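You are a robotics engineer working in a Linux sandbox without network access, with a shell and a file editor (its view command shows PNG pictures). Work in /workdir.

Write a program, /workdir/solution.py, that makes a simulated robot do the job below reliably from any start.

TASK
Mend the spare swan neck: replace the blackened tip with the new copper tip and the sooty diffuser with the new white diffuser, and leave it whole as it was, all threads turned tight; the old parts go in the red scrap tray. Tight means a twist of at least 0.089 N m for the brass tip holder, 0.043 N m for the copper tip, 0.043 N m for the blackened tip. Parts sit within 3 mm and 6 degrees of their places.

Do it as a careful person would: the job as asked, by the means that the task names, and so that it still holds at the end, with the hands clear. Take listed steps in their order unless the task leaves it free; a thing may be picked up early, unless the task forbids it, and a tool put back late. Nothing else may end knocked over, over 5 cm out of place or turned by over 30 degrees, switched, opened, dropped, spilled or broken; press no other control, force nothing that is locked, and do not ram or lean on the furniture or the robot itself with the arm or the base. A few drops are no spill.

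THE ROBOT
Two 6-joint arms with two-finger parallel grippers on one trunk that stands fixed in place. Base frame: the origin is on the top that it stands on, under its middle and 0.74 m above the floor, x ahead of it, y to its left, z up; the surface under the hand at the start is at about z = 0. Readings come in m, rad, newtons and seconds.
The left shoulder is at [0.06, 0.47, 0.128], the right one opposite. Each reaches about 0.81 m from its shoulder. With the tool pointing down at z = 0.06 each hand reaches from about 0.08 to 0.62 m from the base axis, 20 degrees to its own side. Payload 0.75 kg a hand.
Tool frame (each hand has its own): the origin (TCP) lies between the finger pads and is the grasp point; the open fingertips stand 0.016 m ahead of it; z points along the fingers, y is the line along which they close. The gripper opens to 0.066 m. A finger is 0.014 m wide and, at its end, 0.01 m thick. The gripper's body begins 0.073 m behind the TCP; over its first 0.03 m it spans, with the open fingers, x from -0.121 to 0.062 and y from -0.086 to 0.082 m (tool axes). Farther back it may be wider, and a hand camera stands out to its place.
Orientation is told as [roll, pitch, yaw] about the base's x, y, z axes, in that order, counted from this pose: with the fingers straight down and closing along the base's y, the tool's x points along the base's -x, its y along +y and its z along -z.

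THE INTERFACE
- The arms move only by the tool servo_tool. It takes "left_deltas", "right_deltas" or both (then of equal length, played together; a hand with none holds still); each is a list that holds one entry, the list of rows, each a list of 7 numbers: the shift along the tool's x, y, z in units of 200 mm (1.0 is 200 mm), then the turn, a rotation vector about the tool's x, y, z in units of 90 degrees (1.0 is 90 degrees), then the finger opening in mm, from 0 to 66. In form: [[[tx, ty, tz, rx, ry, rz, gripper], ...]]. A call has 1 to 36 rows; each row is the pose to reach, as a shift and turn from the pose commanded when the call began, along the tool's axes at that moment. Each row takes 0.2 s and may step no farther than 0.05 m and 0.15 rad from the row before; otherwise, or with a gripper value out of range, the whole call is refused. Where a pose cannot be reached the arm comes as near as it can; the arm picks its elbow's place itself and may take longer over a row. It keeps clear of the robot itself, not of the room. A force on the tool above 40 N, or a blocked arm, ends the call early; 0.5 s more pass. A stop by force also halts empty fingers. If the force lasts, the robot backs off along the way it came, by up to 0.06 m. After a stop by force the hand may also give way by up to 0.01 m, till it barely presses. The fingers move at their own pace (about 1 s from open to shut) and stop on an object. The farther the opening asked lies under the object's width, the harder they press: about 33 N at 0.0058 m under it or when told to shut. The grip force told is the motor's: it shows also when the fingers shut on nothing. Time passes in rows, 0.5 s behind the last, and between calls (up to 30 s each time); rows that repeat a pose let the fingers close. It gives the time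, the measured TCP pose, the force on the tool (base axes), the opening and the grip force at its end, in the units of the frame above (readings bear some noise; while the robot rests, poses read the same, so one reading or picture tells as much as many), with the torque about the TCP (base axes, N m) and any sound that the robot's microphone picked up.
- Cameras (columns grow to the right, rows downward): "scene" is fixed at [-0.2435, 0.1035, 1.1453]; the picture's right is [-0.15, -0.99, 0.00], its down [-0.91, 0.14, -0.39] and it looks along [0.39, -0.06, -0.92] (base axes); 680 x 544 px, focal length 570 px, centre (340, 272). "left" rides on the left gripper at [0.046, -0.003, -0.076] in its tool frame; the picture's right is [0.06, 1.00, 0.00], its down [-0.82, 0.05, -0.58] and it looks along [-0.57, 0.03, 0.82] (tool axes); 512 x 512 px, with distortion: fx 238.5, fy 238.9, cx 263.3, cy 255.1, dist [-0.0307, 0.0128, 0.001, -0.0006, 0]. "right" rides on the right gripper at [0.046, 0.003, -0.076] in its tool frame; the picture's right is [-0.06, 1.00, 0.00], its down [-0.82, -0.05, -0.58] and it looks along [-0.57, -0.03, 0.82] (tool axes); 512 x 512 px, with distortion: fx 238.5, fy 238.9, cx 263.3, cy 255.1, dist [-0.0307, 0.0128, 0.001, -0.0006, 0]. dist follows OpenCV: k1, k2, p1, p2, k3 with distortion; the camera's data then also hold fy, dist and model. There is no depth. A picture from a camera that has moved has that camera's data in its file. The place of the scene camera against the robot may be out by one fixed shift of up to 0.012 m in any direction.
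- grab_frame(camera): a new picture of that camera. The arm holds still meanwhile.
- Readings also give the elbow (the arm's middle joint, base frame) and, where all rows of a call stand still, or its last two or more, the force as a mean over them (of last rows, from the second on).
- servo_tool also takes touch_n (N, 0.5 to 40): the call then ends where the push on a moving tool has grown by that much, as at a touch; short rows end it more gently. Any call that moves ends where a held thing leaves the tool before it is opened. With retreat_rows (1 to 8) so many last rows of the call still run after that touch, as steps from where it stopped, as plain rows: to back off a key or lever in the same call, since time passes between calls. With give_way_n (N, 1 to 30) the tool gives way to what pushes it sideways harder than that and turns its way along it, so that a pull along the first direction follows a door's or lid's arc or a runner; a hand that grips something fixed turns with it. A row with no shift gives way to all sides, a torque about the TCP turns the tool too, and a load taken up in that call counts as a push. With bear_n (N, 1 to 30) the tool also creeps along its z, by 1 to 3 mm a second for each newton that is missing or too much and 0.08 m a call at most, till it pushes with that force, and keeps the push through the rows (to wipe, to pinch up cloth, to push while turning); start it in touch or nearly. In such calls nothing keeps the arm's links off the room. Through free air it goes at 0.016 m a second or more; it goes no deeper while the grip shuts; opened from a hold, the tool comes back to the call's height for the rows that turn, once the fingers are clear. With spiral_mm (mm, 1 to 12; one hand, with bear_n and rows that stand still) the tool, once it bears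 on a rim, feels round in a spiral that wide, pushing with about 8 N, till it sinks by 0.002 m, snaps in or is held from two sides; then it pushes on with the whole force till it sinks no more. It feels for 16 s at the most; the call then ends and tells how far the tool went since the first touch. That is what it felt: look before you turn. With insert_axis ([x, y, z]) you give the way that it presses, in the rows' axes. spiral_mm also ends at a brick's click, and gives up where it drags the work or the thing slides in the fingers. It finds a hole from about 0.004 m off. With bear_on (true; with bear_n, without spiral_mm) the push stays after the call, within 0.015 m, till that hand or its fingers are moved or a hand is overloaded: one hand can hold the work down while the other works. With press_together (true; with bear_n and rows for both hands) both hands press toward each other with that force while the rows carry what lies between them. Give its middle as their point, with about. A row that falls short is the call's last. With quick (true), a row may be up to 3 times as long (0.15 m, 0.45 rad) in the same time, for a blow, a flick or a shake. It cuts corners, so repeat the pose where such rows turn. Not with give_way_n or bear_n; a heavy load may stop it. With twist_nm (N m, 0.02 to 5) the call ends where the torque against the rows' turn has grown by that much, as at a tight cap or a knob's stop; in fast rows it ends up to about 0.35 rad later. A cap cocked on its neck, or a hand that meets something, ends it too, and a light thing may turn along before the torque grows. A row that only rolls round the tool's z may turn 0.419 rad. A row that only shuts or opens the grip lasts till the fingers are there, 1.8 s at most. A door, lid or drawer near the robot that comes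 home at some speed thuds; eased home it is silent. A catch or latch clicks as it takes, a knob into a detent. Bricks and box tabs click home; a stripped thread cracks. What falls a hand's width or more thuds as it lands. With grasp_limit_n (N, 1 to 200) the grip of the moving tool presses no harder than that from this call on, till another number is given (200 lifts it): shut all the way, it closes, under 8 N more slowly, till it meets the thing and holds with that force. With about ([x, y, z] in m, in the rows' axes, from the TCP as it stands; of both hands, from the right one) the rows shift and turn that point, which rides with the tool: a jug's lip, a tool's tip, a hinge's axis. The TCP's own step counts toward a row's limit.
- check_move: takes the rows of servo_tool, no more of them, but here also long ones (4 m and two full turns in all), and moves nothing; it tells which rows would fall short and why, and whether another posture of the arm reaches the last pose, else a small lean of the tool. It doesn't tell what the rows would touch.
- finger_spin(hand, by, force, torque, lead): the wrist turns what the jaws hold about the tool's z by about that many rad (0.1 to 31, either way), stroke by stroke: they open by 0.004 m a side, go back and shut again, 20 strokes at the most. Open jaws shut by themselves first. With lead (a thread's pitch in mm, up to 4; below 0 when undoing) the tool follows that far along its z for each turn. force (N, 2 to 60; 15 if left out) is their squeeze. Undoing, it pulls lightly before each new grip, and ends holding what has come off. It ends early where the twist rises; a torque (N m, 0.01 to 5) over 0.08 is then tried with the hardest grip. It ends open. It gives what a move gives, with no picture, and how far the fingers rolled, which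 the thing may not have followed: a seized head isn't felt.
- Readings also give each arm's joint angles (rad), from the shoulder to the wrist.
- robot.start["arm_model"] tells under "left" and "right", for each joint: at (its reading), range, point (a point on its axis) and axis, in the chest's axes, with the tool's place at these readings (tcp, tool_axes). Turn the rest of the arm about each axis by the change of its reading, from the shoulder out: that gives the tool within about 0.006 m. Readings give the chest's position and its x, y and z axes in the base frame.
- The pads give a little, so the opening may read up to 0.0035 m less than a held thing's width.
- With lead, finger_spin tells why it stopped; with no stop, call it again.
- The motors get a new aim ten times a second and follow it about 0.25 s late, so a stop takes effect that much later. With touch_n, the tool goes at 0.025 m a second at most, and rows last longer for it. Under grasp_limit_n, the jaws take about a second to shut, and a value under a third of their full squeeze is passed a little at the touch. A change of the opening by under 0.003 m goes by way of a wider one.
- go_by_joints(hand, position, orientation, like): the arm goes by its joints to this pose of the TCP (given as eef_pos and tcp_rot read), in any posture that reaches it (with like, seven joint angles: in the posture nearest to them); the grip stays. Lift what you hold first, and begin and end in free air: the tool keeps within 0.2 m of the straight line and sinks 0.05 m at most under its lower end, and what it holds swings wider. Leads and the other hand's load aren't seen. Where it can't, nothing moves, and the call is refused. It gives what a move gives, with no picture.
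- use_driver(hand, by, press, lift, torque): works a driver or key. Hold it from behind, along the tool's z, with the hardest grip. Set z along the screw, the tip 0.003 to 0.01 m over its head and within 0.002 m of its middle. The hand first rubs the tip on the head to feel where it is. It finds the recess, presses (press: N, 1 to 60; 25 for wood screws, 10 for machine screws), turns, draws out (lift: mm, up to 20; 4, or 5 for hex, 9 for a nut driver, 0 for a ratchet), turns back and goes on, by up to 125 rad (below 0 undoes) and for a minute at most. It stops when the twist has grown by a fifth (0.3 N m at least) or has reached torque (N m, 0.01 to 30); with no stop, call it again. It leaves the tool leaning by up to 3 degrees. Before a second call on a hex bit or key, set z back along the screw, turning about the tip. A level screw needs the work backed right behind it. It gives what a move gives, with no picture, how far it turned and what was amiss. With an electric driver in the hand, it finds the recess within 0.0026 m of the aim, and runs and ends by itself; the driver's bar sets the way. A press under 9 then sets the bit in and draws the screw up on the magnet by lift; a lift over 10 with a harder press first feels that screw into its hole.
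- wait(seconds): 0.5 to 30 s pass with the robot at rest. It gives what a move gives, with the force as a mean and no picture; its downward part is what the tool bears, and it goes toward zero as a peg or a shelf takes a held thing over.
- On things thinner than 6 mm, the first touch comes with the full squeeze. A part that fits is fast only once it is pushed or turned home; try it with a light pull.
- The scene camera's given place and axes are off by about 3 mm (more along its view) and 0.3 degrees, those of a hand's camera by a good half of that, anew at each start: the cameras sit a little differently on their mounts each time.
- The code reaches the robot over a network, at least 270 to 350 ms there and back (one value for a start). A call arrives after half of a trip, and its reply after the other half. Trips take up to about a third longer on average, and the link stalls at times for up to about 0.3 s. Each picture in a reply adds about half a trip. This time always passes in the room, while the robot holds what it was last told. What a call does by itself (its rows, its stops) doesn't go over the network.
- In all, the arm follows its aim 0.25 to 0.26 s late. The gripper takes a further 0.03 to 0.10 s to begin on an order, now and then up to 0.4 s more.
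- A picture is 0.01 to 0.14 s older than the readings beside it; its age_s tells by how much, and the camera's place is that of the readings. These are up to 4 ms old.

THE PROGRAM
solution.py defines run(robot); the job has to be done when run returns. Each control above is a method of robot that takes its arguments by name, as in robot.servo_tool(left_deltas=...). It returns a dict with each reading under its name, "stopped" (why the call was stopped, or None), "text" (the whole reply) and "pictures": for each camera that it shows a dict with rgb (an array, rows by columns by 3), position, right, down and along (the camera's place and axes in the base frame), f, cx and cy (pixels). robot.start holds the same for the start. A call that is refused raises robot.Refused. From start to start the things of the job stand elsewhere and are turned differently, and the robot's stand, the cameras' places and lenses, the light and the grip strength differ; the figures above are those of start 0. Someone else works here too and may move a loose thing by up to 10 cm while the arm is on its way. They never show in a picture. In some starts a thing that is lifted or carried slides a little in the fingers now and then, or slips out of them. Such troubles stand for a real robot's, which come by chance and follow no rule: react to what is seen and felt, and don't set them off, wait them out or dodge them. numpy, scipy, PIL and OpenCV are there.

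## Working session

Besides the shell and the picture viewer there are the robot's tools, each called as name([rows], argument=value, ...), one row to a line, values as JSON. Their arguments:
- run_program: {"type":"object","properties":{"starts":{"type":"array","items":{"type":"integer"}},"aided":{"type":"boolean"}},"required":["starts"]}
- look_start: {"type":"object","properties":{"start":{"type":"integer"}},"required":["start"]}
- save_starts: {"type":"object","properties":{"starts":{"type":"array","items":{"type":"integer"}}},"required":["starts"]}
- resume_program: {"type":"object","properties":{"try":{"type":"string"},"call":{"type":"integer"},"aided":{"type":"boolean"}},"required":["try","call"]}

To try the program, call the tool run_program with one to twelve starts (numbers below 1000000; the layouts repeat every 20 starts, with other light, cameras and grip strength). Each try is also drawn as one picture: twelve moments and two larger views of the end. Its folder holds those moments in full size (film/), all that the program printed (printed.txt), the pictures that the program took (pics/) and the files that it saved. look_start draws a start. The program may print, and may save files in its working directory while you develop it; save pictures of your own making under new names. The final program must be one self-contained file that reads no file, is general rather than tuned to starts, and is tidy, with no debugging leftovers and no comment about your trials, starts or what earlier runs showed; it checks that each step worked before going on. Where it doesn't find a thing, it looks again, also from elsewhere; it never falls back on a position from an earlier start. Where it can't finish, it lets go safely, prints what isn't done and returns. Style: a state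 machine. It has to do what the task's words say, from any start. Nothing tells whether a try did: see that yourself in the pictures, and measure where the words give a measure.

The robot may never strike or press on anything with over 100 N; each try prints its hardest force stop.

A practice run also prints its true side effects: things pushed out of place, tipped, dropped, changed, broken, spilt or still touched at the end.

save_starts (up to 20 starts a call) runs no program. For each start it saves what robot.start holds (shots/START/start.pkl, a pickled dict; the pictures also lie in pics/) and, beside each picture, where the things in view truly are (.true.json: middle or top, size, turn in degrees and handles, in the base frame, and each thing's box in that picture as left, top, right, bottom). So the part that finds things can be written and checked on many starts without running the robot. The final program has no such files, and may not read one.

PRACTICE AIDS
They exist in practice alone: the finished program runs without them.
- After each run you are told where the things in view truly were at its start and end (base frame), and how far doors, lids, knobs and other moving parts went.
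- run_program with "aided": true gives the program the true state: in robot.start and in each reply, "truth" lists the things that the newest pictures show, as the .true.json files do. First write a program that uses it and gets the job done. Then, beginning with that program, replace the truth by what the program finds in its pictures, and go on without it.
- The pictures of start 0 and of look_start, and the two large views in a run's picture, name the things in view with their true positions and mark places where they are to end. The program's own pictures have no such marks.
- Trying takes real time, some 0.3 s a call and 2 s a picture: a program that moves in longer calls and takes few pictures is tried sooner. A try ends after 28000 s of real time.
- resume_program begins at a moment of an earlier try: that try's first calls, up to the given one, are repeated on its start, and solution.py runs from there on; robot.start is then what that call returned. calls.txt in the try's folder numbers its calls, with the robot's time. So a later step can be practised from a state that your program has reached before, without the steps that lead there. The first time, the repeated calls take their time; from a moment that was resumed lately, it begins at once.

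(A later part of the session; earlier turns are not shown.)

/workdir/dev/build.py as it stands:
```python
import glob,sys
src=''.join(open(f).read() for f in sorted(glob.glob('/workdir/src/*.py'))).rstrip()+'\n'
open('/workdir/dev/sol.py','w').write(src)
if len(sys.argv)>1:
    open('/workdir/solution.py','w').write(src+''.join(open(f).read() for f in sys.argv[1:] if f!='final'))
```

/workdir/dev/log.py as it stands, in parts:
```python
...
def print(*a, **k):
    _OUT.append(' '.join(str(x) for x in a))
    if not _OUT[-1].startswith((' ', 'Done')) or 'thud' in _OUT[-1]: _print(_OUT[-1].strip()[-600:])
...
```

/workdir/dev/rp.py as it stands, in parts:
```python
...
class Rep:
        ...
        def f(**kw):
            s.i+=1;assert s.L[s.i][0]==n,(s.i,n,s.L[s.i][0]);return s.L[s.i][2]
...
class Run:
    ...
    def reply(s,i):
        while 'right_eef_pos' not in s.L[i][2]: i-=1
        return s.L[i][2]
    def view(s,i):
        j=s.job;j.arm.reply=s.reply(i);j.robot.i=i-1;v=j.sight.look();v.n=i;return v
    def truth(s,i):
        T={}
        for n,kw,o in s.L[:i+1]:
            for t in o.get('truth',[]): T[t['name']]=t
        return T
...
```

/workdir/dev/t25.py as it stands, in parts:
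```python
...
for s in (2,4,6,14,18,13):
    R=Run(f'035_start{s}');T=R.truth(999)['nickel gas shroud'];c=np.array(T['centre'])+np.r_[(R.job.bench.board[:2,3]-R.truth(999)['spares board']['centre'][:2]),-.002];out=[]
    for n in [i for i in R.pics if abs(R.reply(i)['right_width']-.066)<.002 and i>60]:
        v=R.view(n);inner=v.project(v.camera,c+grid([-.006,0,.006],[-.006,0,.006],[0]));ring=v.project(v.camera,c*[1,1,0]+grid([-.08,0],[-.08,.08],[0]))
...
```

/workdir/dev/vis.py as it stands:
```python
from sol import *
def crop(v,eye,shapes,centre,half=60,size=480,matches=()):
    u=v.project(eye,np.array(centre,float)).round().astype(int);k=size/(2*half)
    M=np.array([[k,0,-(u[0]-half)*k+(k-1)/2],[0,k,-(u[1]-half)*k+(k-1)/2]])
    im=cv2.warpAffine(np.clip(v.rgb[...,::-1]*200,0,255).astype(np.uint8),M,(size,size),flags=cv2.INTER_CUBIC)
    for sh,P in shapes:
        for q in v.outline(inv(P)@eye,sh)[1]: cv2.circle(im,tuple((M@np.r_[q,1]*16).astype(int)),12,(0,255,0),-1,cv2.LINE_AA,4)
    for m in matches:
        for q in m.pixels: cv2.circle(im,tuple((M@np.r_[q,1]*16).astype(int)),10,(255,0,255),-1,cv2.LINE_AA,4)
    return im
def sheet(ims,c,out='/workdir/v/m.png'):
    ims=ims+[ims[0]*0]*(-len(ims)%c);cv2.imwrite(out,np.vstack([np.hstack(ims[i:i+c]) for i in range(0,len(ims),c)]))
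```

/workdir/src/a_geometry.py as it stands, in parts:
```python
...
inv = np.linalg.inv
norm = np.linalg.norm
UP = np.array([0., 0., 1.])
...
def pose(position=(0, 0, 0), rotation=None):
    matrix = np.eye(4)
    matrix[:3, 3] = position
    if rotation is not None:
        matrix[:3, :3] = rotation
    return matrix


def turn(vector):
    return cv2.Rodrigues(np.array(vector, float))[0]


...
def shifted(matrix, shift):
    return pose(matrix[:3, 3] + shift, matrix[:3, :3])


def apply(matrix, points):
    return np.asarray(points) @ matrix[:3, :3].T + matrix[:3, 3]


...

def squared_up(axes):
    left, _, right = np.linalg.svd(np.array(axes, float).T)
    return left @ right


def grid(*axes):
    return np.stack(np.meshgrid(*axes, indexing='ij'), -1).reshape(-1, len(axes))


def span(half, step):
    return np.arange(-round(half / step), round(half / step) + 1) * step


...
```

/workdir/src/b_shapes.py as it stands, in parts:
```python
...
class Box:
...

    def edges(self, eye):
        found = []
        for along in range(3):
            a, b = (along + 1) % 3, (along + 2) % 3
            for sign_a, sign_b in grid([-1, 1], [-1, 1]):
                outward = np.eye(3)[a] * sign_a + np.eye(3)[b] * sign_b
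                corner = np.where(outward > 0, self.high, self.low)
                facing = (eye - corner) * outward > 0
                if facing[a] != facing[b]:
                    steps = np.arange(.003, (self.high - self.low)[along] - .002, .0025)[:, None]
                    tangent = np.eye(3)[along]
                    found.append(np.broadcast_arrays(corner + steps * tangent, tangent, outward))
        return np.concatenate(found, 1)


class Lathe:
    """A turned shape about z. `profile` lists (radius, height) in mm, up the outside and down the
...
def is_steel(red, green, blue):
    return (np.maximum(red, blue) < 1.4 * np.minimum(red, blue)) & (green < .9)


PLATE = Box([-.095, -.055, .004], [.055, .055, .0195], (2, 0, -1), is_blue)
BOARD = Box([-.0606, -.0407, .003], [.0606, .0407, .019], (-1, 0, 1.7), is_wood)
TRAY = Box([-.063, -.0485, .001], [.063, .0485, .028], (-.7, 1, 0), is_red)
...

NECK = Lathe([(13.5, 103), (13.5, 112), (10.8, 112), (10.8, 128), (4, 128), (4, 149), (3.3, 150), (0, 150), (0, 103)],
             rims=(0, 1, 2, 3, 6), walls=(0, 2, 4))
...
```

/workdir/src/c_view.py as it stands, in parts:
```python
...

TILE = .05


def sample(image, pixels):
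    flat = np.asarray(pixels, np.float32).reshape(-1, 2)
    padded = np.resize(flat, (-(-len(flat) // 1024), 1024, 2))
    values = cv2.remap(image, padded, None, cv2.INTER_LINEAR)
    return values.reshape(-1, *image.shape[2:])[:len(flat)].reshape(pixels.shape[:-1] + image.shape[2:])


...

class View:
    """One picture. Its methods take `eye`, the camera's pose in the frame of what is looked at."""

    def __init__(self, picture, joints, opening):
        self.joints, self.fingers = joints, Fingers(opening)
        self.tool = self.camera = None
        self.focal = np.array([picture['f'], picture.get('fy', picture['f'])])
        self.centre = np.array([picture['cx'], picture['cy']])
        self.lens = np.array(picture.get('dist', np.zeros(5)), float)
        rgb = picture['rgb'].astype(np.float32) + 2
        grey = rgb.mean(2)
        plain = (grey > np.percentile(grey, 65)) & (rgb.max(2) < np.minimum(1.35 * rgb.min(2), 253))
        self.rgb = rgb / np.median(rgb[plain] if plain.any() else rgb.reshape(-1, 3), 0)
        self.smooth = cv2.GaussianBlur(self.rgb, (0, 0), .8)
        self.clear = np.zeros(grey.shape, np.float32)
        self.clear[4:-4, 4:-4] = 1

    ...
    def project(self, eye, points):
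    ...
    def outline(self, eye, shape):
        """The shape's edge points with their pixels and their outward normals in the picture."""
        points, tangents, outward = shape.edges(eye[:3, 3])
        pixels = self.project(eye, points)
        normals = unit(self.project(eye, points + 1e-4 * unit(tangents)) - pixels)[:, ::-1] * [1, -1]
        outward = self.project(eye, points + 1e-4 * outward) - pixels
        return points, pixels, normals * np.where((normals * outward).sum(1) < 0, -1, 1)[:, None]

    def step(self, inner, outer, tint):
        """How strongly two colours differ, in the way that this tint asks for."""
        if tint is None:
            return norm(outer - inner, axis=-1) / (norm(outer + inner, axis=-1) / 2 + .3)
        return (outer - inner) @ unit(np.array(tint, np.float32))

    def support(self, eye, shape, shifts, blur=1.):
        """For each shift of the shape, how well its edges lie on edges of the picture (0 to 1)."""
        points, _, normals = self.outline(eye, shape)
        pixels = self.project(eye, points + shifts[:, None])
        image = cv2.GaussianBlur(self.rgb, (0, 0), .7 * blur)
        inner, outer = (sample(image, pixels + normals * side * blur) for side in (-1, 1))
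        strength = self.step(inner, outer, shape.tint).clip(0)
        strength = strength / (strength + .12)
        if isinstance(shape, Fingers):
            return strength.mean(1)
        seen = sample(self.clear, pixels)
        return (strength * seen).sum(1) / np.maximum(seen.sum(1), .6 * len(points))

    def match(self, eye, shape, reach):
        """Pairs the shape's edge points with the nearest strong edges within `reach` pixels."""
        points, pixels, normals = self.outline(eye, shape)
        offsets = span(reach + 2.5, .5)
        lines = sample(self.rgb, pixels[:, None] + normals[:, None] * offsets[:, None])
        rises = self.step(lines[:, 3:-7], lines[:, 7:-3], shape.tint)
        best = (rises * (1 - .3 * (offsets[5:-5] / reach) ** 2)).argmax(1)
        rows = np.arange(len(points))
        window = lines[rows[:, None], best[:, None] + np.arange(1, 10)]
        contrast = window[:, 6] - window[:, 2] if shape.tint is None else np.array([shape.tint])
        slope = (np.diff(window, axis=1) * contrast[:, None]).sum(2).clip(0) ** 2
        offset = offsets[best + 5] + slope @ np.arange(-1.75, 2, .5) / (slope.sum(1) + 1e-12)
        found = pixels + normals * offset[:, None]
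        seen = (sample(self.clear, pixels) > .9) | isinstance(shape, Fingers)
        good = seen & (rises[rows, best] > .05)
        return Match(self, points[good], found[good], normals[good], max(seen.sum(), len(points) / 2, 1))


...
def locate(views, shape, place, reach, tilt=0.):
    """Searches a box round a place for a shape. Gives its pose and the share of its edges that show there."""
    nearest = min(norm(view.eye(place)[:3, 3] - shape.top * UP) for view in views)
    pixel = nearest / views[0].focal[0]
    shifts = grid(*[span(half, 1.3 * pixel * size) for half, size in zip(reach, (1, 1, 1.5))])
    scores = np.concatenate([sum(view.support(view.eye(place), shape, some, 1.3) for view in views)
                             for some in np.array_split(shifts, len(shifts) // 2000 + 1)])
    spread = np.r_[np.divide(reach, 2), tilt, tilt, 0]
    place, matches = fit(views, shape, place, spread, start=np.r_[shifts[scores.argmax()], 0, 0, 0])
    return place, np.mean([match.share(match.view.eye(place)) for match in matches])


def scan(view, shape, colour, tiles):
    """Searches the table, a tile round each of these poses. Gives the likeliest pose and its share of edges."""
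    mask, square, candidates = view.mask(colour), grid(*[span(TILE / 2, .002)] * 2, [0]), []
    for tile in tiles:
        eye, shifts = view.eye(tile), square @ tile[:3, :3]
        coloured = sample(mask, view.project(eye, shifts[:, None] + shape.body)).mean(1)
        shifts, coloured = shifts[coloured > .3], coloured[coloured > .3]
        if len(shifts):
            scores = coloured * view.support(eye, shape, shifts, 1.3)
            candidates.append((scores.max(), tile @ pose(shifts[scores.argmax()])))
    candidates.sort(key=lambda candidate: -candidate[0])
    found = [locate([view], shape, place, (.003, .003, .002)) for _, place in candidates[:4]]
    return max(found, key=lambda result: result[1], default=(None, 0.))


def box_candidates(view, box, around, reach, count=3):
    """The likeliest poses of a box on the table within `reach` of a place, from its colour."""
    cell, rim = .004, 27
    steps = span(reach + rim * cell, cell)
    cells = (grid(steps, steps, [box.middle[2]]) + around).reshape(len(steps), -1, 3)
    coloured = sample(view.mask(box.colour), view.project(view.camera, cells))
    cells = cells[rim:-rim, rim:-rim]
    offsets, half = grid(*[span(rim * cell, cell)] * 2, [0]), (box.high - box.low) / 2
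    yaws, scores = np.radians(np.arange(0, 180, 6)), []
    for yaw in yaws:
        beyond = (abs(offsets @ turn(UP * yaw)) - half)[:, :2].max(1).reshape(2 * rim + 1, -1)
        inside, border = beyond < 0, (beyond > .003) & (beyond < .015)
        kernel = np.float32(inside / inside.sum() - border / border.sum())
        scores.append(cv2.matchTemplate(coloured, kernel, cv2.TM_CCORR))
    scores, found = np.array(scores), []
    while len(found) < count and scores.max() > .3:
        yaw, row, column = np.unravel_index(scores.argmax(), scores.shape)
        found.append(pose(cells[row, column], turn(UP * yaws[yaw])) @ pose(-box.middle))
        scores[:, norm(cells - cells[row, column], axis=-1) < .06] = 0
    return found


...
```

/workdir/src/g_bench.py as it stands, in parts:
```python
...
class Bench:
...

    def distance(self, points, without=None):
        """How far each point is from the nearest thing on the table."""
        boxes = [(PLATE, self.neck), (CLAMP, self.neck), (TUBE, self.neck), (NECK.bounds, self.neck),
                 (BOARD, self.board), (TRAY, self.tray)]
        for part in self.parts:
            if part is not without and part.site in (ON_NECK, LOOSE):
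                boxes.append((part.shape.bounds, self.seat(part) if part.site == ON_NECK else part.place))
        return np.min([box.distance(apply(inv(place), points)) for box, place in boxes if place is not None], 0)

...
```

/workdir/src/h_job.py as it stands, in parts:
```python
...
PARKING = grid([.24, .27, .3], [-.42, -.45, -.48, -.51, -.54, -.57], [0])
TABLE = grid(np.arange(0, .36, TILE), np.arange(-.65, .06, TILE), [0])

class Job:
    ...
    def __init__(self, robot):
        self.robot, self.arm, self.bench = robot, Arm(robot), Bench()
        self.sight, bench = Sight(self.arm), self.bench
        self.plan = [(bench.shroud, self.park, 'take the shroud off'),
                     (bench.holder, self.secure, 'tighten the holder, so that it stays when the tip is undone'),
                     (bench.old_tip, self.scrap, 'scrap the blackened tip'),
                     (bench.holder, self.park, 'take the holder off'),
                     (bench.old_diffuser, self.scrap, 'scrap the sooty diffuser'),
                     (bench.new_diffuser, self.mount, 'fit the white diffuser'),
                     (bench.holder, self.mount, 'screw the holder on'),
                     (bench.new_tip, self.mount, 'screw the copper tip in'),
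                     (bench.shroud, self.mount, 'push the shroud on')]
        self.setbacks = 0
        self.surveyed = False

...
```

```bash
cd /workdir && python3 - <<'E'
p='src/b_shapes.py'; s=open(p).read()
a=s.index("NECK = Lathe"); 
s=s[:a]+'''NECK = Lathe([(13.3, 103.5), (13.8, 111.5), (10.5, 112), (10.6, 128.3), (4, 128.3), (3.9, 149), (3.2, 150), (0, 150),
              (0, 103.5)], rims=(0, 1, 2, 3, 6), walls=(0, 2, 4))
DIFFUSER = Lathe([(9.9, 0), (9.85, 16), (4.6, 15.8), (4.6, 0)], rims=(0, 1, 2), walls=(0,))
HOLDER = Lathe([(7, 0), (7, 8), (8, 8), (8, 18), (7, 18), (6.75, 26.2), (3.5, 25.7), (3.5, 0)],
               rims=(0, 5, 6), walls=(0, 4))
TIP = Lathe([(3, 0), (3, 6), (5, 6), (4.85, 25), (3.2, 30), (0, 30), (0, 0)], rims=(0, 2, 4), walls=(0, 2, 3))
SHROUD = Lathe([(13.8, 0), (14, 59), (11.1, 84), (8.5, 84), (11, 59), (11, 0)], rims=(0, 2, 3), walls=(0, 1))
'''.rstrip()+'\n'
s=s.replace('''    def edges(self, eye):
        found = []
        for radius, height in self.profile''','''    def lying(self, yaw):
        """Its pose on its side, with its middle over the origin and its top toward `yaw`."""
        return pose(UP * self.radius, turn(UP * yaw)) @ pose([-self.top / 2, 0, 0], turn([0, np.pi / 2, 0]))

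    def edges(self, eye):
        found = []
        for radius, height in self.profile''')
s=s.replace("return (np.maximum(red, blue) < 1.4 * np.minimum(red, blue)) & (green < .9)","return (red < 1.3 * blue) & (red > .97 * blue) & (green > .35)")
open(p,'w').write(s)

p='src/c_view.py'; s=open(p).read()
s=s.replace("TILE = .05\n\n\n","\n")
a=s.index("    def support("); b=s.index("    def match(")
s=s[:a]+'''    def support(self, eye, shape, shifts, width=1.3):
        """For each shift of the shape, how well its edges lie on edges of the picture (0 to 1)."""
        points, _, normals = self.outline(eye, shape)
        some = slice(None, None, len(points) // 90 + 1)
        pixels = self.project(eye, points[some] + shifts[:, None])
        inner, outer = (sample(self.smooth, pixels + normals[some] * side) for side in (-width, width))
        strength = self.step(inner, outer, shape.tint).clip(0)
        strength = strength / (strength + .12)
        if isinstance(shape, Fingers):
            return strength.mean(1)
        seen = sample(self.clear, pixels)
        return (strength * seen).sum(1) / np.maximum(seen.sum(1), .6 * seen.shape[1])

'''+s[b:]
s=s.replace("self.smooth = cv2.GaussianBlur(self.rgb, (0, 0), .8)","self.smooth = cv2.GaussianBlur(self.rgb, (0, 0), .9)")
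s=s.replace("view.support(view.eye(place), shape, some, 1.3)","view.support(view.eye(place), shape, some)")
a=s.index("def scan("); b=s.index("def box_candidates")
s=s[:a]+'''def scan(view, shape, colour, tiles, postures):
    """Searches a picture for a part in any of these postures. `tiles` are patches of points that it may
    rest on. Gives the likeliest poses, each with its share of edges."""
    busy = cv2.morphologyEx(view.smooth, cv2.MORPH_GRADIENT, np.ones((13, 13))).max(2) > .1
    mask, candidates = view.mask(colour) * busy, []
    for tile, posture in itertools.product(tiles, postures):
        middle = tile[len(tile) // 2]
        place = shifted(posture, middle)
        eye, shifts = view.eye(place), (tile - middle) @ place[:3, :3]
        coloured = sample(mask, view.project(eye, shifts[:, None] + shape.body)).mean(1)
        shifts, coloured = shifts[coloured > .4], coloured[coloured > .4]
        if len(shifts):
            scores = coloured * view.support(eye, shape, shifts)
            candidates.append((scores.max(), place @ pose(shifts[scores.argmax()])))
    candidates.sort(key=lambda candidate: -candidate[0])
    return [refine([view], shape, place, .003) for _, place in candidates[:6]]


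def refine(views, shape, place, reach):
    """Locates a loose part near a place. One that lies is tried both ways round."""
    if is_upright(place):
        return locate(views, shape, place, (reach, reach, reach if len(views) > 1 else .001), tilt=.03)
    ways = place, place @ pose(UP * shape.top, turn([np.pi, 0, 0]))
    found = [locate(views, shape, way, (reach if len(views) > 1 else .001, reach, reach), tilt=.1) for way in ways]
    return max(found, key=lambda result: result[1])


'''+s[b:]
open(p,'w').write(s)
p='src/a_geometry.py'; s=open(p).read()
s=s.replace('''def squared_up(''','''def is_upright(place):
    return place[2, 2] > .9


def squared_up(''')
open(p,'w').write(s)
p='src/g_bench.py'; s=open(p).read()
s=s.replace('''    def distance(self, points, without=None):''','''    def ground(self, points):
        """The points under these on which a part can rest: on the table, the board, the plate or in the tray."""
        level = np.full(points.shape[:-1], self.board[2, 3])
        for box, place, height in ((BOARD, self.board, .02), (PLATE, self.neck, .02), (TRAY, self.tray, .004)):
            local = apply(inv(place), points) * [1, 1, 0] + UP * box.middle[2] / 2
            level[box.distance(local) < 0] += height
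        return points * [1, 1, 0] + level[..., None] * UP

    def distance(self, points, without=None):''')
open(p,'w').write(s)
p='src/h_job.py'; s=open(p).read()
s=s.replace("TABLE = grid(np.arange(0, .36, TILE), np.arange(-.65, .06, TILE), [0])","TABLE = grid(np.arange(-.025, .6, .05), np.arange(-.725, .3, .05), [0])[:, None] + grid(*[span(.025, .0025)] * 2, [0])")
open(p,'w').write(s)
E
python3 dev/build.py; cd dev; cat > t26.py <<'E'
from rp import *
ims=[]
for s in map(int,sys.argv[2:]):
    R=Run(f'035_start{s}');b=R.job.bench;off=np.r_[(b.board[:2,3]-R.truth(999)['spares board']['centre'][:2]),-.002]
    part,name={'s':(b.shroud,'nickel gas shroud'),'t':(b.new_tip,'copper tip'),'d':(b.new_diffuser,'white diffuser')}[sys.argv[1]]
    T=R.truth(999)[name];c=np.array(T['centre'])+off;print(s,name,T['centre'],T['tilt'])
    for n in [i for i in R.pics if abs(R.reply(i)['right_width']-.066)<.002 and i>60][:6]:
        v=R.view(n);vis=sample(v.clear,v.project(v.camera,c)[None])[0]>.9
        tiles=b.ground(TABLE);mid=tiles[:,220];tiles=tiles[(norm(mid-v.camera[:3,3],axis=1)<.42)&(sample(v.clear,v.project(v.camera,mid))>0)]
        o='   %d vis %d d %.2f tiles %d'%(n,vis,norm(c-v.camera[:3,3]),len(tiles))
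        for postures in ([np.eye(4)],[part.shape.lying(y) for y in np.arange(0,np.pi,np.pi/15)]):
            t=time.process_time();F=scan(v,part.shape,part.colour,tiles,postures);t=time.process_time()-t
            ok=[norm(apply(P,UP*part.shape.top/2)-c)<.012 for P,_ in F]
            o+=' | %.1fs true %.2f false %.2f'%(t,max([f[1] for f,k in zip(F,ok) if k],default=0),max([f[1] for f,k in zip(F,ok) if not k],default=0))
            if any(ok) and T['tilt']==90 and len(postures)>1: P=max([f for f,k in zip(F,ok) if k],key=lambda f:f[1])[0];o+=' yaw %.0f'%np.degrees(np.arctan2(P[1,2],P[0,2]))
        print(o)
E
python3 t26.py s 2 4 6 > /tmp/a.txt & python3 t26.py s 14 18 13; wait; cat /tmp/a.txt
```

```text
14 nickel gas shroud [0.264, -0.161, 0.014] 90
   90 vis 1 d 0.44 tiles 49 | 0.3s true 0.00 false 0.37 | 2.1s true 0.00 false 0.45
   92 vis 1 d 0.35 tiles 50 | 0.3s true 0.00 false 0.44 | 2.5s true 0.91 false 0.62 yaw 59
   94 vis 0 d 0.43 tiles 51 | 0.3s true 0.00 false 0.20 | 2.3s true 0.00 false 0.49
   97 vis 1 d 0.33 tiles 50 | 0.4s true 0.00 false 0.53 | 4.1s true 0.55 false 0.63 yaw 59
   99 vis 1 d 0.50 tiles 52 | 0.3s true 0.00 false 0.38 | 2.8s true 0.00 false 0.33
   102 vis 1 d 0.34 tiles 49 | 0.3s true 0.00 false 0.43 | 2.7s true 0.00 false 0.71
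18 nickel gas shroud [0.268, -0.199, 0.014] 90
   78 vis 1 d 0.42 tiles 48 | 0.3s true 0.00 false 0.27 | 2.1s true 0.48 false 0.46 yaw 39
   80 vis 1 d 0.35 tiles 49 | 0.3s true 0.00 false 0.38 | 3.0s true 0.92 false 0.52 yaw 44
   82 vis 0 d 0.41 tiles 50 | 0.3s true 0.00 false 0.23 | 1.8s true 0.00 false 0.33
   85 vis 1 d 0.33 tiles 49 | 0.4s true 0.00 false 0.41 | 4.1s true 0.56 false 0.35 yaw 48
   87 vis 1 d 0.47 tiles 51 | 0.3s true 0.00 false 0.23 | 2.0s true 0.00 false 0.25
   90 vis 1 d 0.34 tiles 49 | 0.4s true 0.00 false 0.39 | 3.7s true 0.00 false 0.57
13 nickel gas shroud [0.295, -0.433, 0.014] 90
   102 vis 1 d 0.33 tiles 50 | 0.3s true 0.00 false 0.40 | 2.3s true 0.44 false 0.52 yaw 142
   104 vis 1 d 0.35 tiles 50 | 0.3s true 0.00 false 0.50 | 2.7s true 0.51 false 0.57 yaw -62
   106 vis 1 d 0.33 tiles 53 | 0.3s true 0.00 false 0.40 | 2.6s true 0.66 false 0.57 yaw -51
   109 vis 0 d 0.38 tiles 50 | 0.4s true 0.00 false 0.51 | 3.6s true 0.00 false 0.47
   111 vis 1 d 0.34 tiles 52 | 0.3s true 0.00 false 0.49 | 2.3s true 0.56 false 0.46 yaw 129
   114 vis 0 d 0.42 tiles 49 | 0.4s true 0.00 false 0.34 | 3.2s true 0.00 false 0.44
2 nickel gas shroud [0.273, -0.251, 0.042] 0
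   90 vis 1 d 0.36 tiles 49 | 0.3s true 0.70 false 0.24 | 2.0s true 0.00 false 0.54
   92 vis 1 d 0.30 tiles 49 | 0.3s true 0.75 false 0.35 | 1.7s true 0.00 false 0.65
   94 vis 0 d 0.36 tiles 50 | 0.3s true 0.00 false 0.19 | 1.9s true 0.00 false 0.42
   97 vis 1 d 0.30 tiles 49 | 0.4s true 0.82 false 0.27 | 3.3s true 0.00 false 0.41
   99 vis 1 d 0.41 tiles 51 | 0.3s true 0.00 false 0.28 | 2.1s true 0.00 false 0.26
   102 vis 1 d 0.32 tiles 49 | 0.3s true 0.75 false 0.26 | 1.9s true 0.00 false 0.43
4 nickel gas shroud [0.267, -0.337, 0.042] 0
   93 vis 1 d 0.32 tiles 50 | 0.3s true 0.78 false 0.40 | 2.3s true 0.00 false 0.39
   95 vis 1 d 0.30 tiles 49 | 0.3s true 0.71 false 0.29 | 2.3s true 0.00 false 0.48
   97 vis 0 d 0.33 tiles 53 | 0.3s true 0.00 false 0.25 | 2.1s true 0.00 false 0.42
   100 vis 0 d 0.31 tiles 50 | 0.4s true 0.00 false 0.37 | 3.5s true 0.00 false 0.46
   102 vis 0 d 0.36 tiles 52 | 0.3s true 0.00 false 0.26 | 2.6s true 0.00 false 0.42
   105 vis 0 d 0.34 tiles 49 | 0.3s true 0.00 false 0.42 | 2.5s true 0.00 false 0.48
6 nickel gas shroud [0.301, -0.284, 0.014] 90
   78 vis 1 d 0.37 tiles 51 | 0.3s true 0.00 false 0.42 | 2.5s true 0.86 false 0.56 yaw 47
   80 vis 1 d 0.33 tiles 51 | 0.3s true 0.00 false 0.44 | 2.6s true 0.76 false 0.46 yaw 48
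   82 vis 0 d 0.36 tiles 55 | 0.3s true 0.00 false 0.16 | 2.0s true 0.00 false 0.33
   85 vis 0 d 0.33 tiles 52 | 0.4s true 0.00 false 0.27 | 3.8s true 0.00 false 0.37
   87 vis 1 d 0.41 tiles 52 | 0.3s true 0.00 false 0.20 | 2.0s true 0.00 false 0.56
   90 vis 1 d 0.36 tiles 50 | 0.3s true 0.00 false 0.26 | 3.2s true 0.72 false 0.48 yaw 48
```

```bash
cd /workdir && python3 - <<'E'
p='src/c_view.py'; s=open(p).read()
a=s.index("        rgb = picture['rgb'].astype"); b=s.index("        self.clear = np.zeros")
s=s[:a]+'''        rgb = picture['rgb'].astype(np.float32) + 2
        smooth = cv2.GaussianBlur(rgb, (0, 0), .9)
        table = table_colour(cv2.resize(rgb, None, fx=.125, fy=.125, interpolation=cv2.INTER_AREA).reshape(-1, 3))
        self.rgb, self.smooth = rgb / table, smooth / table
'''+s[b:].replace("np.zeros(grey.shape, np.float32)","np.zeros(rgb.shape[:2], np.float32)")
s=s.replace("class View:",'''def table_colour(colours):
    """The table is the coolest of the bright, plain surfaces in a picture."""
    bright = colours[colours.sum(1) >= np.percentile(colours.sum(1), 65)]
    plain = bright[bright.max(1) < np.minimum(1.35 * bright.min(1), 253)]
    plain = plain if len(plain) else bright
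    warmth = plain[:, 0] / plain[:, 2]
    return np.median(plain[warmth < np.percentile(warmth, 20) + .02], 0)


class View:''')
open(p,'w').write(s)
p='src/b_shapes.py'; s=open(p).read()
s=s.replace("return (red < 1.3 * blue) & (red > .97 * blue) & (green > .35)","return (red > 1.03 * blue) & (red < 1.2 * blue) & (green > .35)")
open(p,'w').write(s)
E
python3 dev/build.py; cd dev; cat > t27.py <<'E'
from rp import *
ims=[]
for s,n in ((14,97),(14,102),(18,90),(13,102),(13,111),(2,92),(4,95),(6,90)):
    R=Run(f'035_start{s}');v=R.view(n);im=np.clip(v.rgb[...,::-1]*200,0,255).astype(np.uint8)
    busy = cv2.morphologyEx(v.smooth, cv2.MORPH_GRADIENT, np.ones((13, 13))).max(2) > .1
    m=v.mask(is_steel)*busy>0;im[m]=im[m]*.6+np.array([0,100,0]);ims.append(im[:400,16:496])
sheet(ims,4)
E
python3 t27.py
```

```text
(no output)
```

View /workdir/v/m.png

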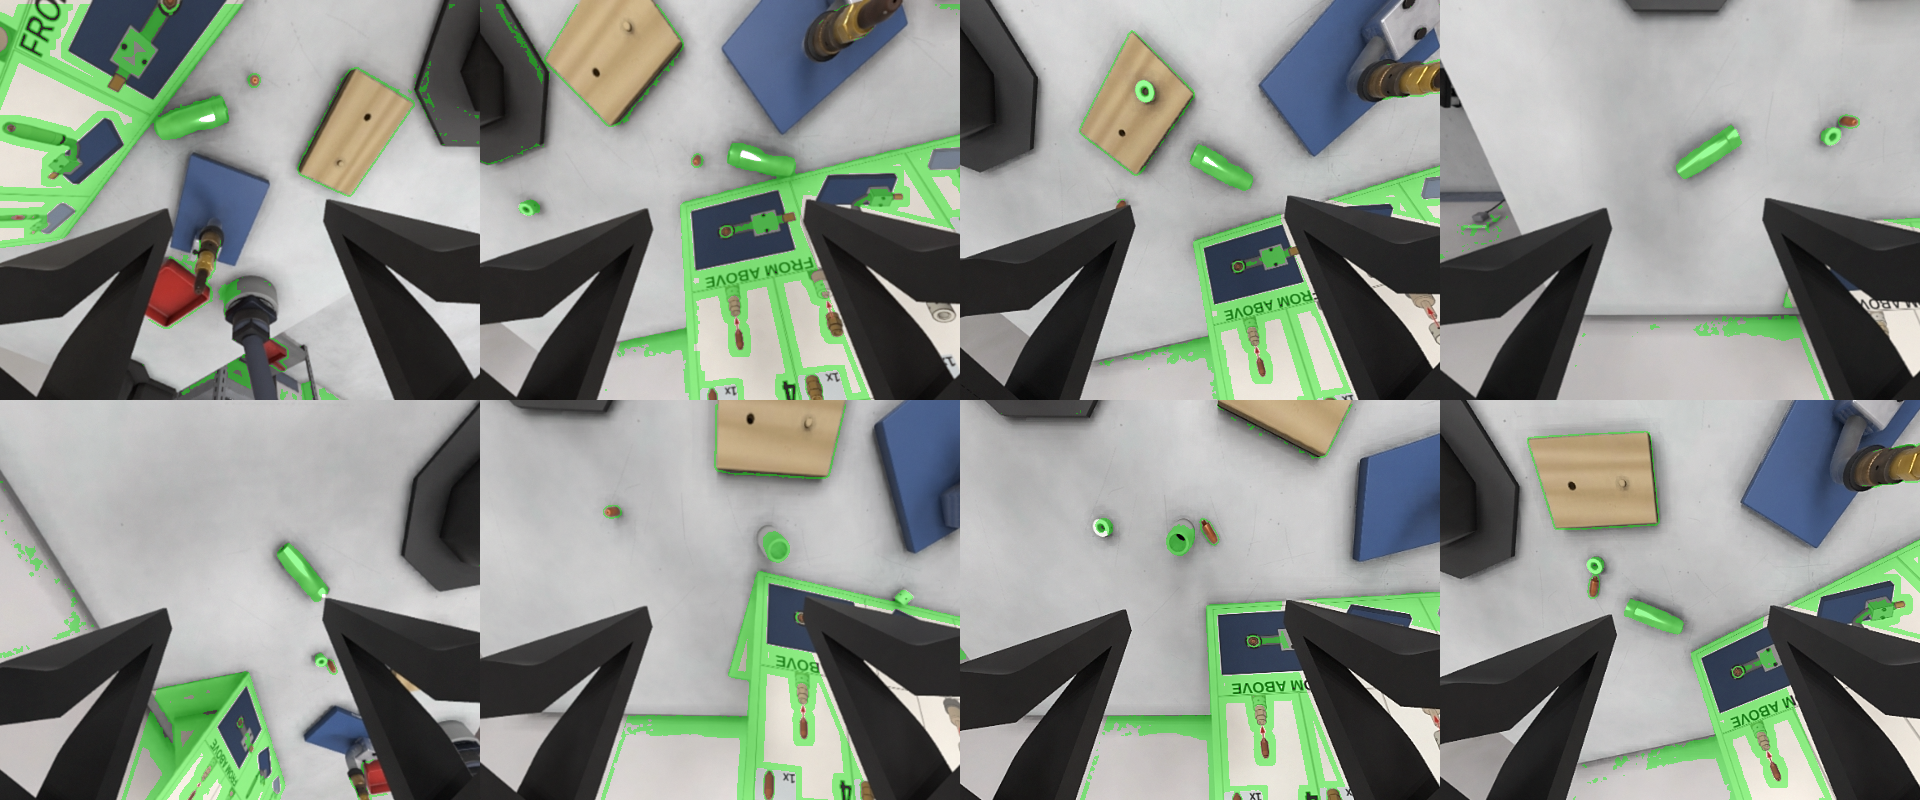

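```bash
cd /workdir && wc -l src/*.py dev/*.py && cat src/a_geometry.py src/b_shapes.py
```

```text
    86 src/a_geometry.py
   165 src/b_shapes.py
   218 src/c_view.py
    74 src/d_chain.py
   133 src/e_arm.py
    76 src/f_sight.py
    78 src/g_bench.py
   462 src/h_job.py
   184 dev/arm0.py
   129 dev/arm1.py
    42 dev/base.py
     5 dev/build.py
    23 dev/c2.py
     9 dev/calls.py
    44 dev/f1.py
    31 dev/f2.py
    16 dev/f3.py
    26 dev/f4.py
    34 dev/f5.py
    13 dev/f6.py
    29 dev/f7.py
    31 dev/f8.py
    52 dev/f9.py
    78 dev/fit.py
    34 dev/geo.py
    21 dev/kin.py
    27 dev/ld.py
    82 dev/log.py
    27 dev/m1.py
    18 dev/mont.py
    14 dev/plot.py
    33 dev/rp.py
     3 dev/s2.py
  1292 dev/sol.py
    16 dev/t1.py
    14 dev/t10.py
    14 dev/t11.py
     8 dev/t12.py
    12 dev/t13.py
    31 dev/t14.py
    11 dev/t15.py
    18 dev/t2.py
     8 dev/t20.py
    18 dev/t21.py
     9 dev/t22.py
    10 dev/t23.py
    12 dev/t24.py
    10 dev/t25.py
    16 dev/t26.py
     7 dev/t27.py
    37 dev/t3.py
    40 dev/t4.py
    17 dev/t5.py
    38 dev/t6.py
    14 dev/t7.py
    29 dev/t8.py
    16 dev/t9.py
    12 dev/vis.py
    22 dev/x1.py
  4028 total
"""Mend the spare swan neck: a new diffuser and a new tip go in, the old ones into the scrap tray.

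The right arm does all the work. It first calibrates itself on the neck's base plate and the spares
board, finds every part by fitting its outline to the hand camera's pictures, and then runs through
the states of `Job`. Lengths are in metres, angles in radians, poses are 4 x 4 matrices.
"""
import itertools

import cv2
import numpy as np
from scipy.spatial.transform import Rotation

# ---------------------------------------------------------------------------------------- geometry

inv = np.linalg.inv
norm = np.linalg.norm
UP = np.array([0., 0., 1.])
FINGERS_DOWN = np.diag([-1., 1., -1.])


def pose(position=(0, 0, 0), rotation=None):
    matrix = np.eye(4)
    matrix[:3, 3] = position
    if rotation is not None:
        matrix[:3, :3] = rotation
    return matrix


def turn(vector):
    return cv2.Rodrigues(np.array(vector, float))[0]


def turn_between(start, end):
    """The rotation vector, in the outer axes, that takes one orientation to another."""
    return Rotation.from_matrix(end[:3, :3] @ start[:3, :3].T).as_rotvec()


def nudge(six):
    return pose(six[:3], turn(six[3:]))


def on_table(x, y, yaw=0.):
    return pose([x, y, 0], turn(UP * yaw))


def shifted(matrix, shift):
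    return pose(matrix[:3, 3] + shift, matrix[:3, :3])


def apply(matrix, points):
    return np.asarray(points) @ matrix[:3, :3].T + matrix[:3, 3]


def unit(vectors):
    return vectors / (norm(vectors, axis=-1, keepdims=True) + 1e-12)


def is_upright(place):
    return place[2, 2] > .9


def squared_up(axes):
    left, _, right = np.linalg.svd(np.array(axes, float).T)
    return left @ right


def grid(*axes):
    return np.stack(np.meshgrid(*axes, indexing='ij'), -1).reshape(-1, len(axes))


def span(half, step):
    return np.arange(-round(half / step), round(half / step) + 1) * step


def robust_fit(residuals, start, spread, mean=0., rounds=5, scale=.4):
    """Gauss-Newton with Cauchy weights on pixel residuals and a Gaussian prior on the unknowns."""
    x, spread = np.array(start, float), np.array(spread, float)
    for _ in range(rounds):
        errors = residuals(x)
        slopes = np.stack([residuals(x + step * 1e-4) - errors for step in np.diag(spread)], 1) * 1e4
        weights = 1 / (1 + (errors / scale) ** 2)
        normal = slopes.T @ (slopes * weights[:, None]) + np.eye(len(x))
        x -= spread * np.linalg.solve(normal, slopes.T @ (errors * weights) + (x - mean) / spread)
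    return x


# ------------------------------------------------------------------------------------------ shapes
# A shape tells the edges that an eye at a given place sees: points, tangents and outward directions.
# `tint` is the mix of red, green and blue that rises from the shape to its surroundings, if one does.


class Box:
    def __init__(self, low, high, tint=None, colour=None):
        self.low, self.high, self.tint, self.colour = np.array(low), np.array(high), tint, colour
        self.middle = np.r_[(self.low + self.high)[:2] / 2, self.high[2]]

    def distance(self, points):
        return np.maximum(self.low - points, points - self.high).max(-1)

    def edges(self, eye):
        found = []
        for along in range(3):
            a, b = (along + 1) % 3, (along + 2) % 3
            for sign_a, sign_b in grid([-1, 1], [-1, 1]):
                outward = np.eye(3)[a] * sign_a + np.eye(3)[b] * sign_b
                corner = np.where(outward > 0, self.high, self.low)
                facing = (eye - corner) * outward > 0
                if facing[a] != facing[b]:
                    steps = np.arange(.003, (self.high - self.low)[along] - .002, .0025)[:, None]
                    tangent = np.eye(3)[along]
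                    found.append(np.broadcast_arrays(corner + steps * tangent, tangent, outward))
        return np.concatenate(found, 1)


class Lathe:
    """A turned shape about z. `profile` lists (radius, height) in mm, up the outside and down the
    bore; `rims` are the corners that show as edges and `walls` the stretches whose outline does."""
    tint = None

    def __init__(self, profile, rims, walls):
        self.profile, self.rims, self.walls = np.array(profile) / 1000, rims, walls
        self.radius, self.top = self.profile.max(0)
        self.bounds = Box([-self.radius, -self.radius, 0], [self.radius, self.radius, self.top])
        self.body = np.r_[self.hoop(.6, .4 * self.top), self.hoop(.75, .75 * self.top)]

    def hoop(self, share, height):
        angles = np.linspace(0, 2 * np.pi, 12, endpoint=False)
        return share * self.radius * np.stack([np.cos(angles), np.sin(angles), 0 * angles], 1) + height * UP

    def lying(self, yaw):
        """Its pose on its side, with its middle over the origin and its top toward `yaw`."""
        return pose(UP * self.radius, turn(UP * yaw)) @ pose([-self.top / 2, 0, 0], turn([0, np.pi / 2, 0]))

    def edges(self, eye):
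        found = []
        for radius, height in self.profile[list(self.rims)]:
            angles = np.linspace(0, 2 * np.pi, int(max(12, radius / .0002)), endpoint=False)
            radial = np.stack([np.cos(angles), np.sin(angles), 0 * angles], 1)
            found.append([radius * radial + height * UP, np.cross(UP, radial), radial])
        for wall in self.walls:
            (r0, z0), (r1, z1) = self.profile[wall:wall + 2]
            taper = (r1 - r0) / (z1 - z0)
            cosine = (r0 + taper * (eye[2] - z0)) / max(norm(eye[:2]), 1e-6)
            for side in (-1, 1) if abs(cosine) < .9 else ():
                angle = np.arctan2(eye[1], eye[0]) + side * np.arccos(cosine)
                radial = np.array([np.cos(angle), np.sin(angle), 0])
                tangent = taper * radial + UP
                steps = np.arange(.001, z1 - z0, .002)[:, None]
                found.append(np.broadcast_arrays(r0 * radial + z0 * UP + steps * tangent, tangent, radial))
        found = np.concatenate(found, 1)
        return found[:, ~self.hides(found[0], eye)]

    def hides(self, points, eye, margin=-.0001):
        """Whether the line of sight to each point passes through the shape's material."""
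        sight = points[:, None] + unit(eye - points)[:, None] * np.geomspace(.001, .2, 40)[:, None]
        radius, height = norm(sight[..., :2], axis=-1) - margin, sight[..., 2]
        inside = np.zeros(radius.shape, bool)
        for (r0, z0), (r1, z1) in zip(self.profile, np.roll(self.profile, -1, 0)):
            if z0 != z1:
                crossed = (height > z0) != (height > z1)
                inside ^= crossed & (radius < r0 + (height - z0) * (r1 - r0) / (z1 - z0))
        return inside.any(1)


class Stack:
    """Turned shapes on one axis, each with the height of its foot."""
    tint = None

    def __init__(self, *layers):
        self.layers = layers
        self.top = max(shape.top + height for shape, height in layers)

    def edges(self, eye):
        found = []
        for shape, height in self.layers:
            edges = shape.edges(eye - UP * height)
            edges[0] += UP * height
            hidden = np.zeros(edges.shape[1], bool)
            for other, level in self.layers:
                if other is not shape:
                    hidden |= other.hides(edges[0] - UP * level, eye - UP * level)
            found.append(edges[:, ~hidden])
        return np.concatenate(found, 1)


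class Fingers:
    """The outline of both fingers as the hand camera sees it, in the tool frame."""
    tint = (1, 1, 1)
    corners = np.array([[15.6, 18.4, -18.], [9.45, 0., 17.25], [-.77, -.12, 16.95], [-17.7, 4.6, -29.25]]) / 1000

    def __init__(self, opening):
        self.sides = [(self.corners + [0, opening / 2, 0]) * [1, sign, 1] for sign in (-1, 1)]

    def edges(self, eye):
        found = []
        for side, sign in zip(self.sides, (-1, 1)):
            outwards = [[1, 0, 1], [0, -sign, 0], [0, -sign, 0]]
            for start, end, outward, count in zip(side, side[1:], outwards, (16, 8, 16)):
                steps = np.linspace(.15, .85, count)[:, None]
                found.append(np.broadcast_arrays(start + steps * (end - start), end - start, outward))
        return np.concatenate(found, 1)


def is_blue(red, green, blue):
    return (blue > 1.3 * red) & (blue > 1.13 * green) & (blue > .17)


def is_wood(red, green, blue):
    return (red > 1.3 * blue) & (green > 1.15 * blue) & (green > .72 * red) & (red > .15)


def is_red(red, green, blue):
    return (red > 2 * green) & (green < 1.3 * blue) & (red > .2)


def is_copper(red, green, blue):
    return (red > 1.28 * green) & (green > 1.1 * blue) & (red > .18)


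def is_brass(red, green, blue):
    return (red > 1.1 * green) & (green > 1.5 * blue)


def is_dark(red, green, blue):
    return red + green + blue < 1.35


def is_pale(red, green, blue):
    return (np.maximum(red, blue) < 1.25 * np.minimum(red, blue)) & (green > .45)


def is_steel(red, green, blue):
    return (red > 1.03 * blue) & (red < 1.2 * blue) & (green > .35)


PLATE = Box([-.095, -.055, .004], [.055, .055, .0195], (2, 0, -1), is_blue)
BOARD = Box([-.0606, -.0407, .003], [.0606, .0407, .019], (-1, 0, 1.7), is_wood)
TRAY = Box([-.063, -.0485, .001], [.063, .0485, .028], (-.7, 1, 0), is_red)
ABOVE_PLATE = np.r_[grid([-.075, -.0625, -.05], [-.012, 0, .012], [.04, .055]),
                    grid([-.03, -.015], [0], [.045]), grid([0], [0], np.arange(.08, .15, .01))]

CLAMP = Box([-.11, -.028, 0], [-.035, .028, .062])
TUBE = Box([-.045, -.014, 0], [.014, .014, .128])

NECK = Lathe([(13.3, 103.5), (13.8, 111.5), (10.5, 112), (10.6, 128.3), (4, 128.3), (3.9, 149), (3.2, 150), (0, 150),
              (0, 103.5)], rims=(0, 1, 2, 3, 6), walls=(0, 2, 4))
DIFFUSER = Lathe([(9.9, 0), (9.85, 16), (4.6, 15.8), (4.6, 0)], rims=(0, 1, 2), walls=(0,))
HOLDER = Lathe([(7, 0), (7, 8), (8, 8), (8, 18), (7, 18), (6.75, 26.2), (3.5, 25.7), (3.5, 0)],
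               rims=(0, 5, 6), walls=(0, 4))
TIP = Lathe([(3, 0), (3, 6), (5, 6), (4.85, 25), (3.2, 30), (0, 30), (0, 0)], rims=(0, 2, 4), walls=(0, 2, 3))
SHROUD = Lathe([(13.8, 0), (14, 59), (11.1, 84), (8.5, 84), (11, 59), (11, 0)], rims=(0, 2, 3), walls=(0, 1))
```

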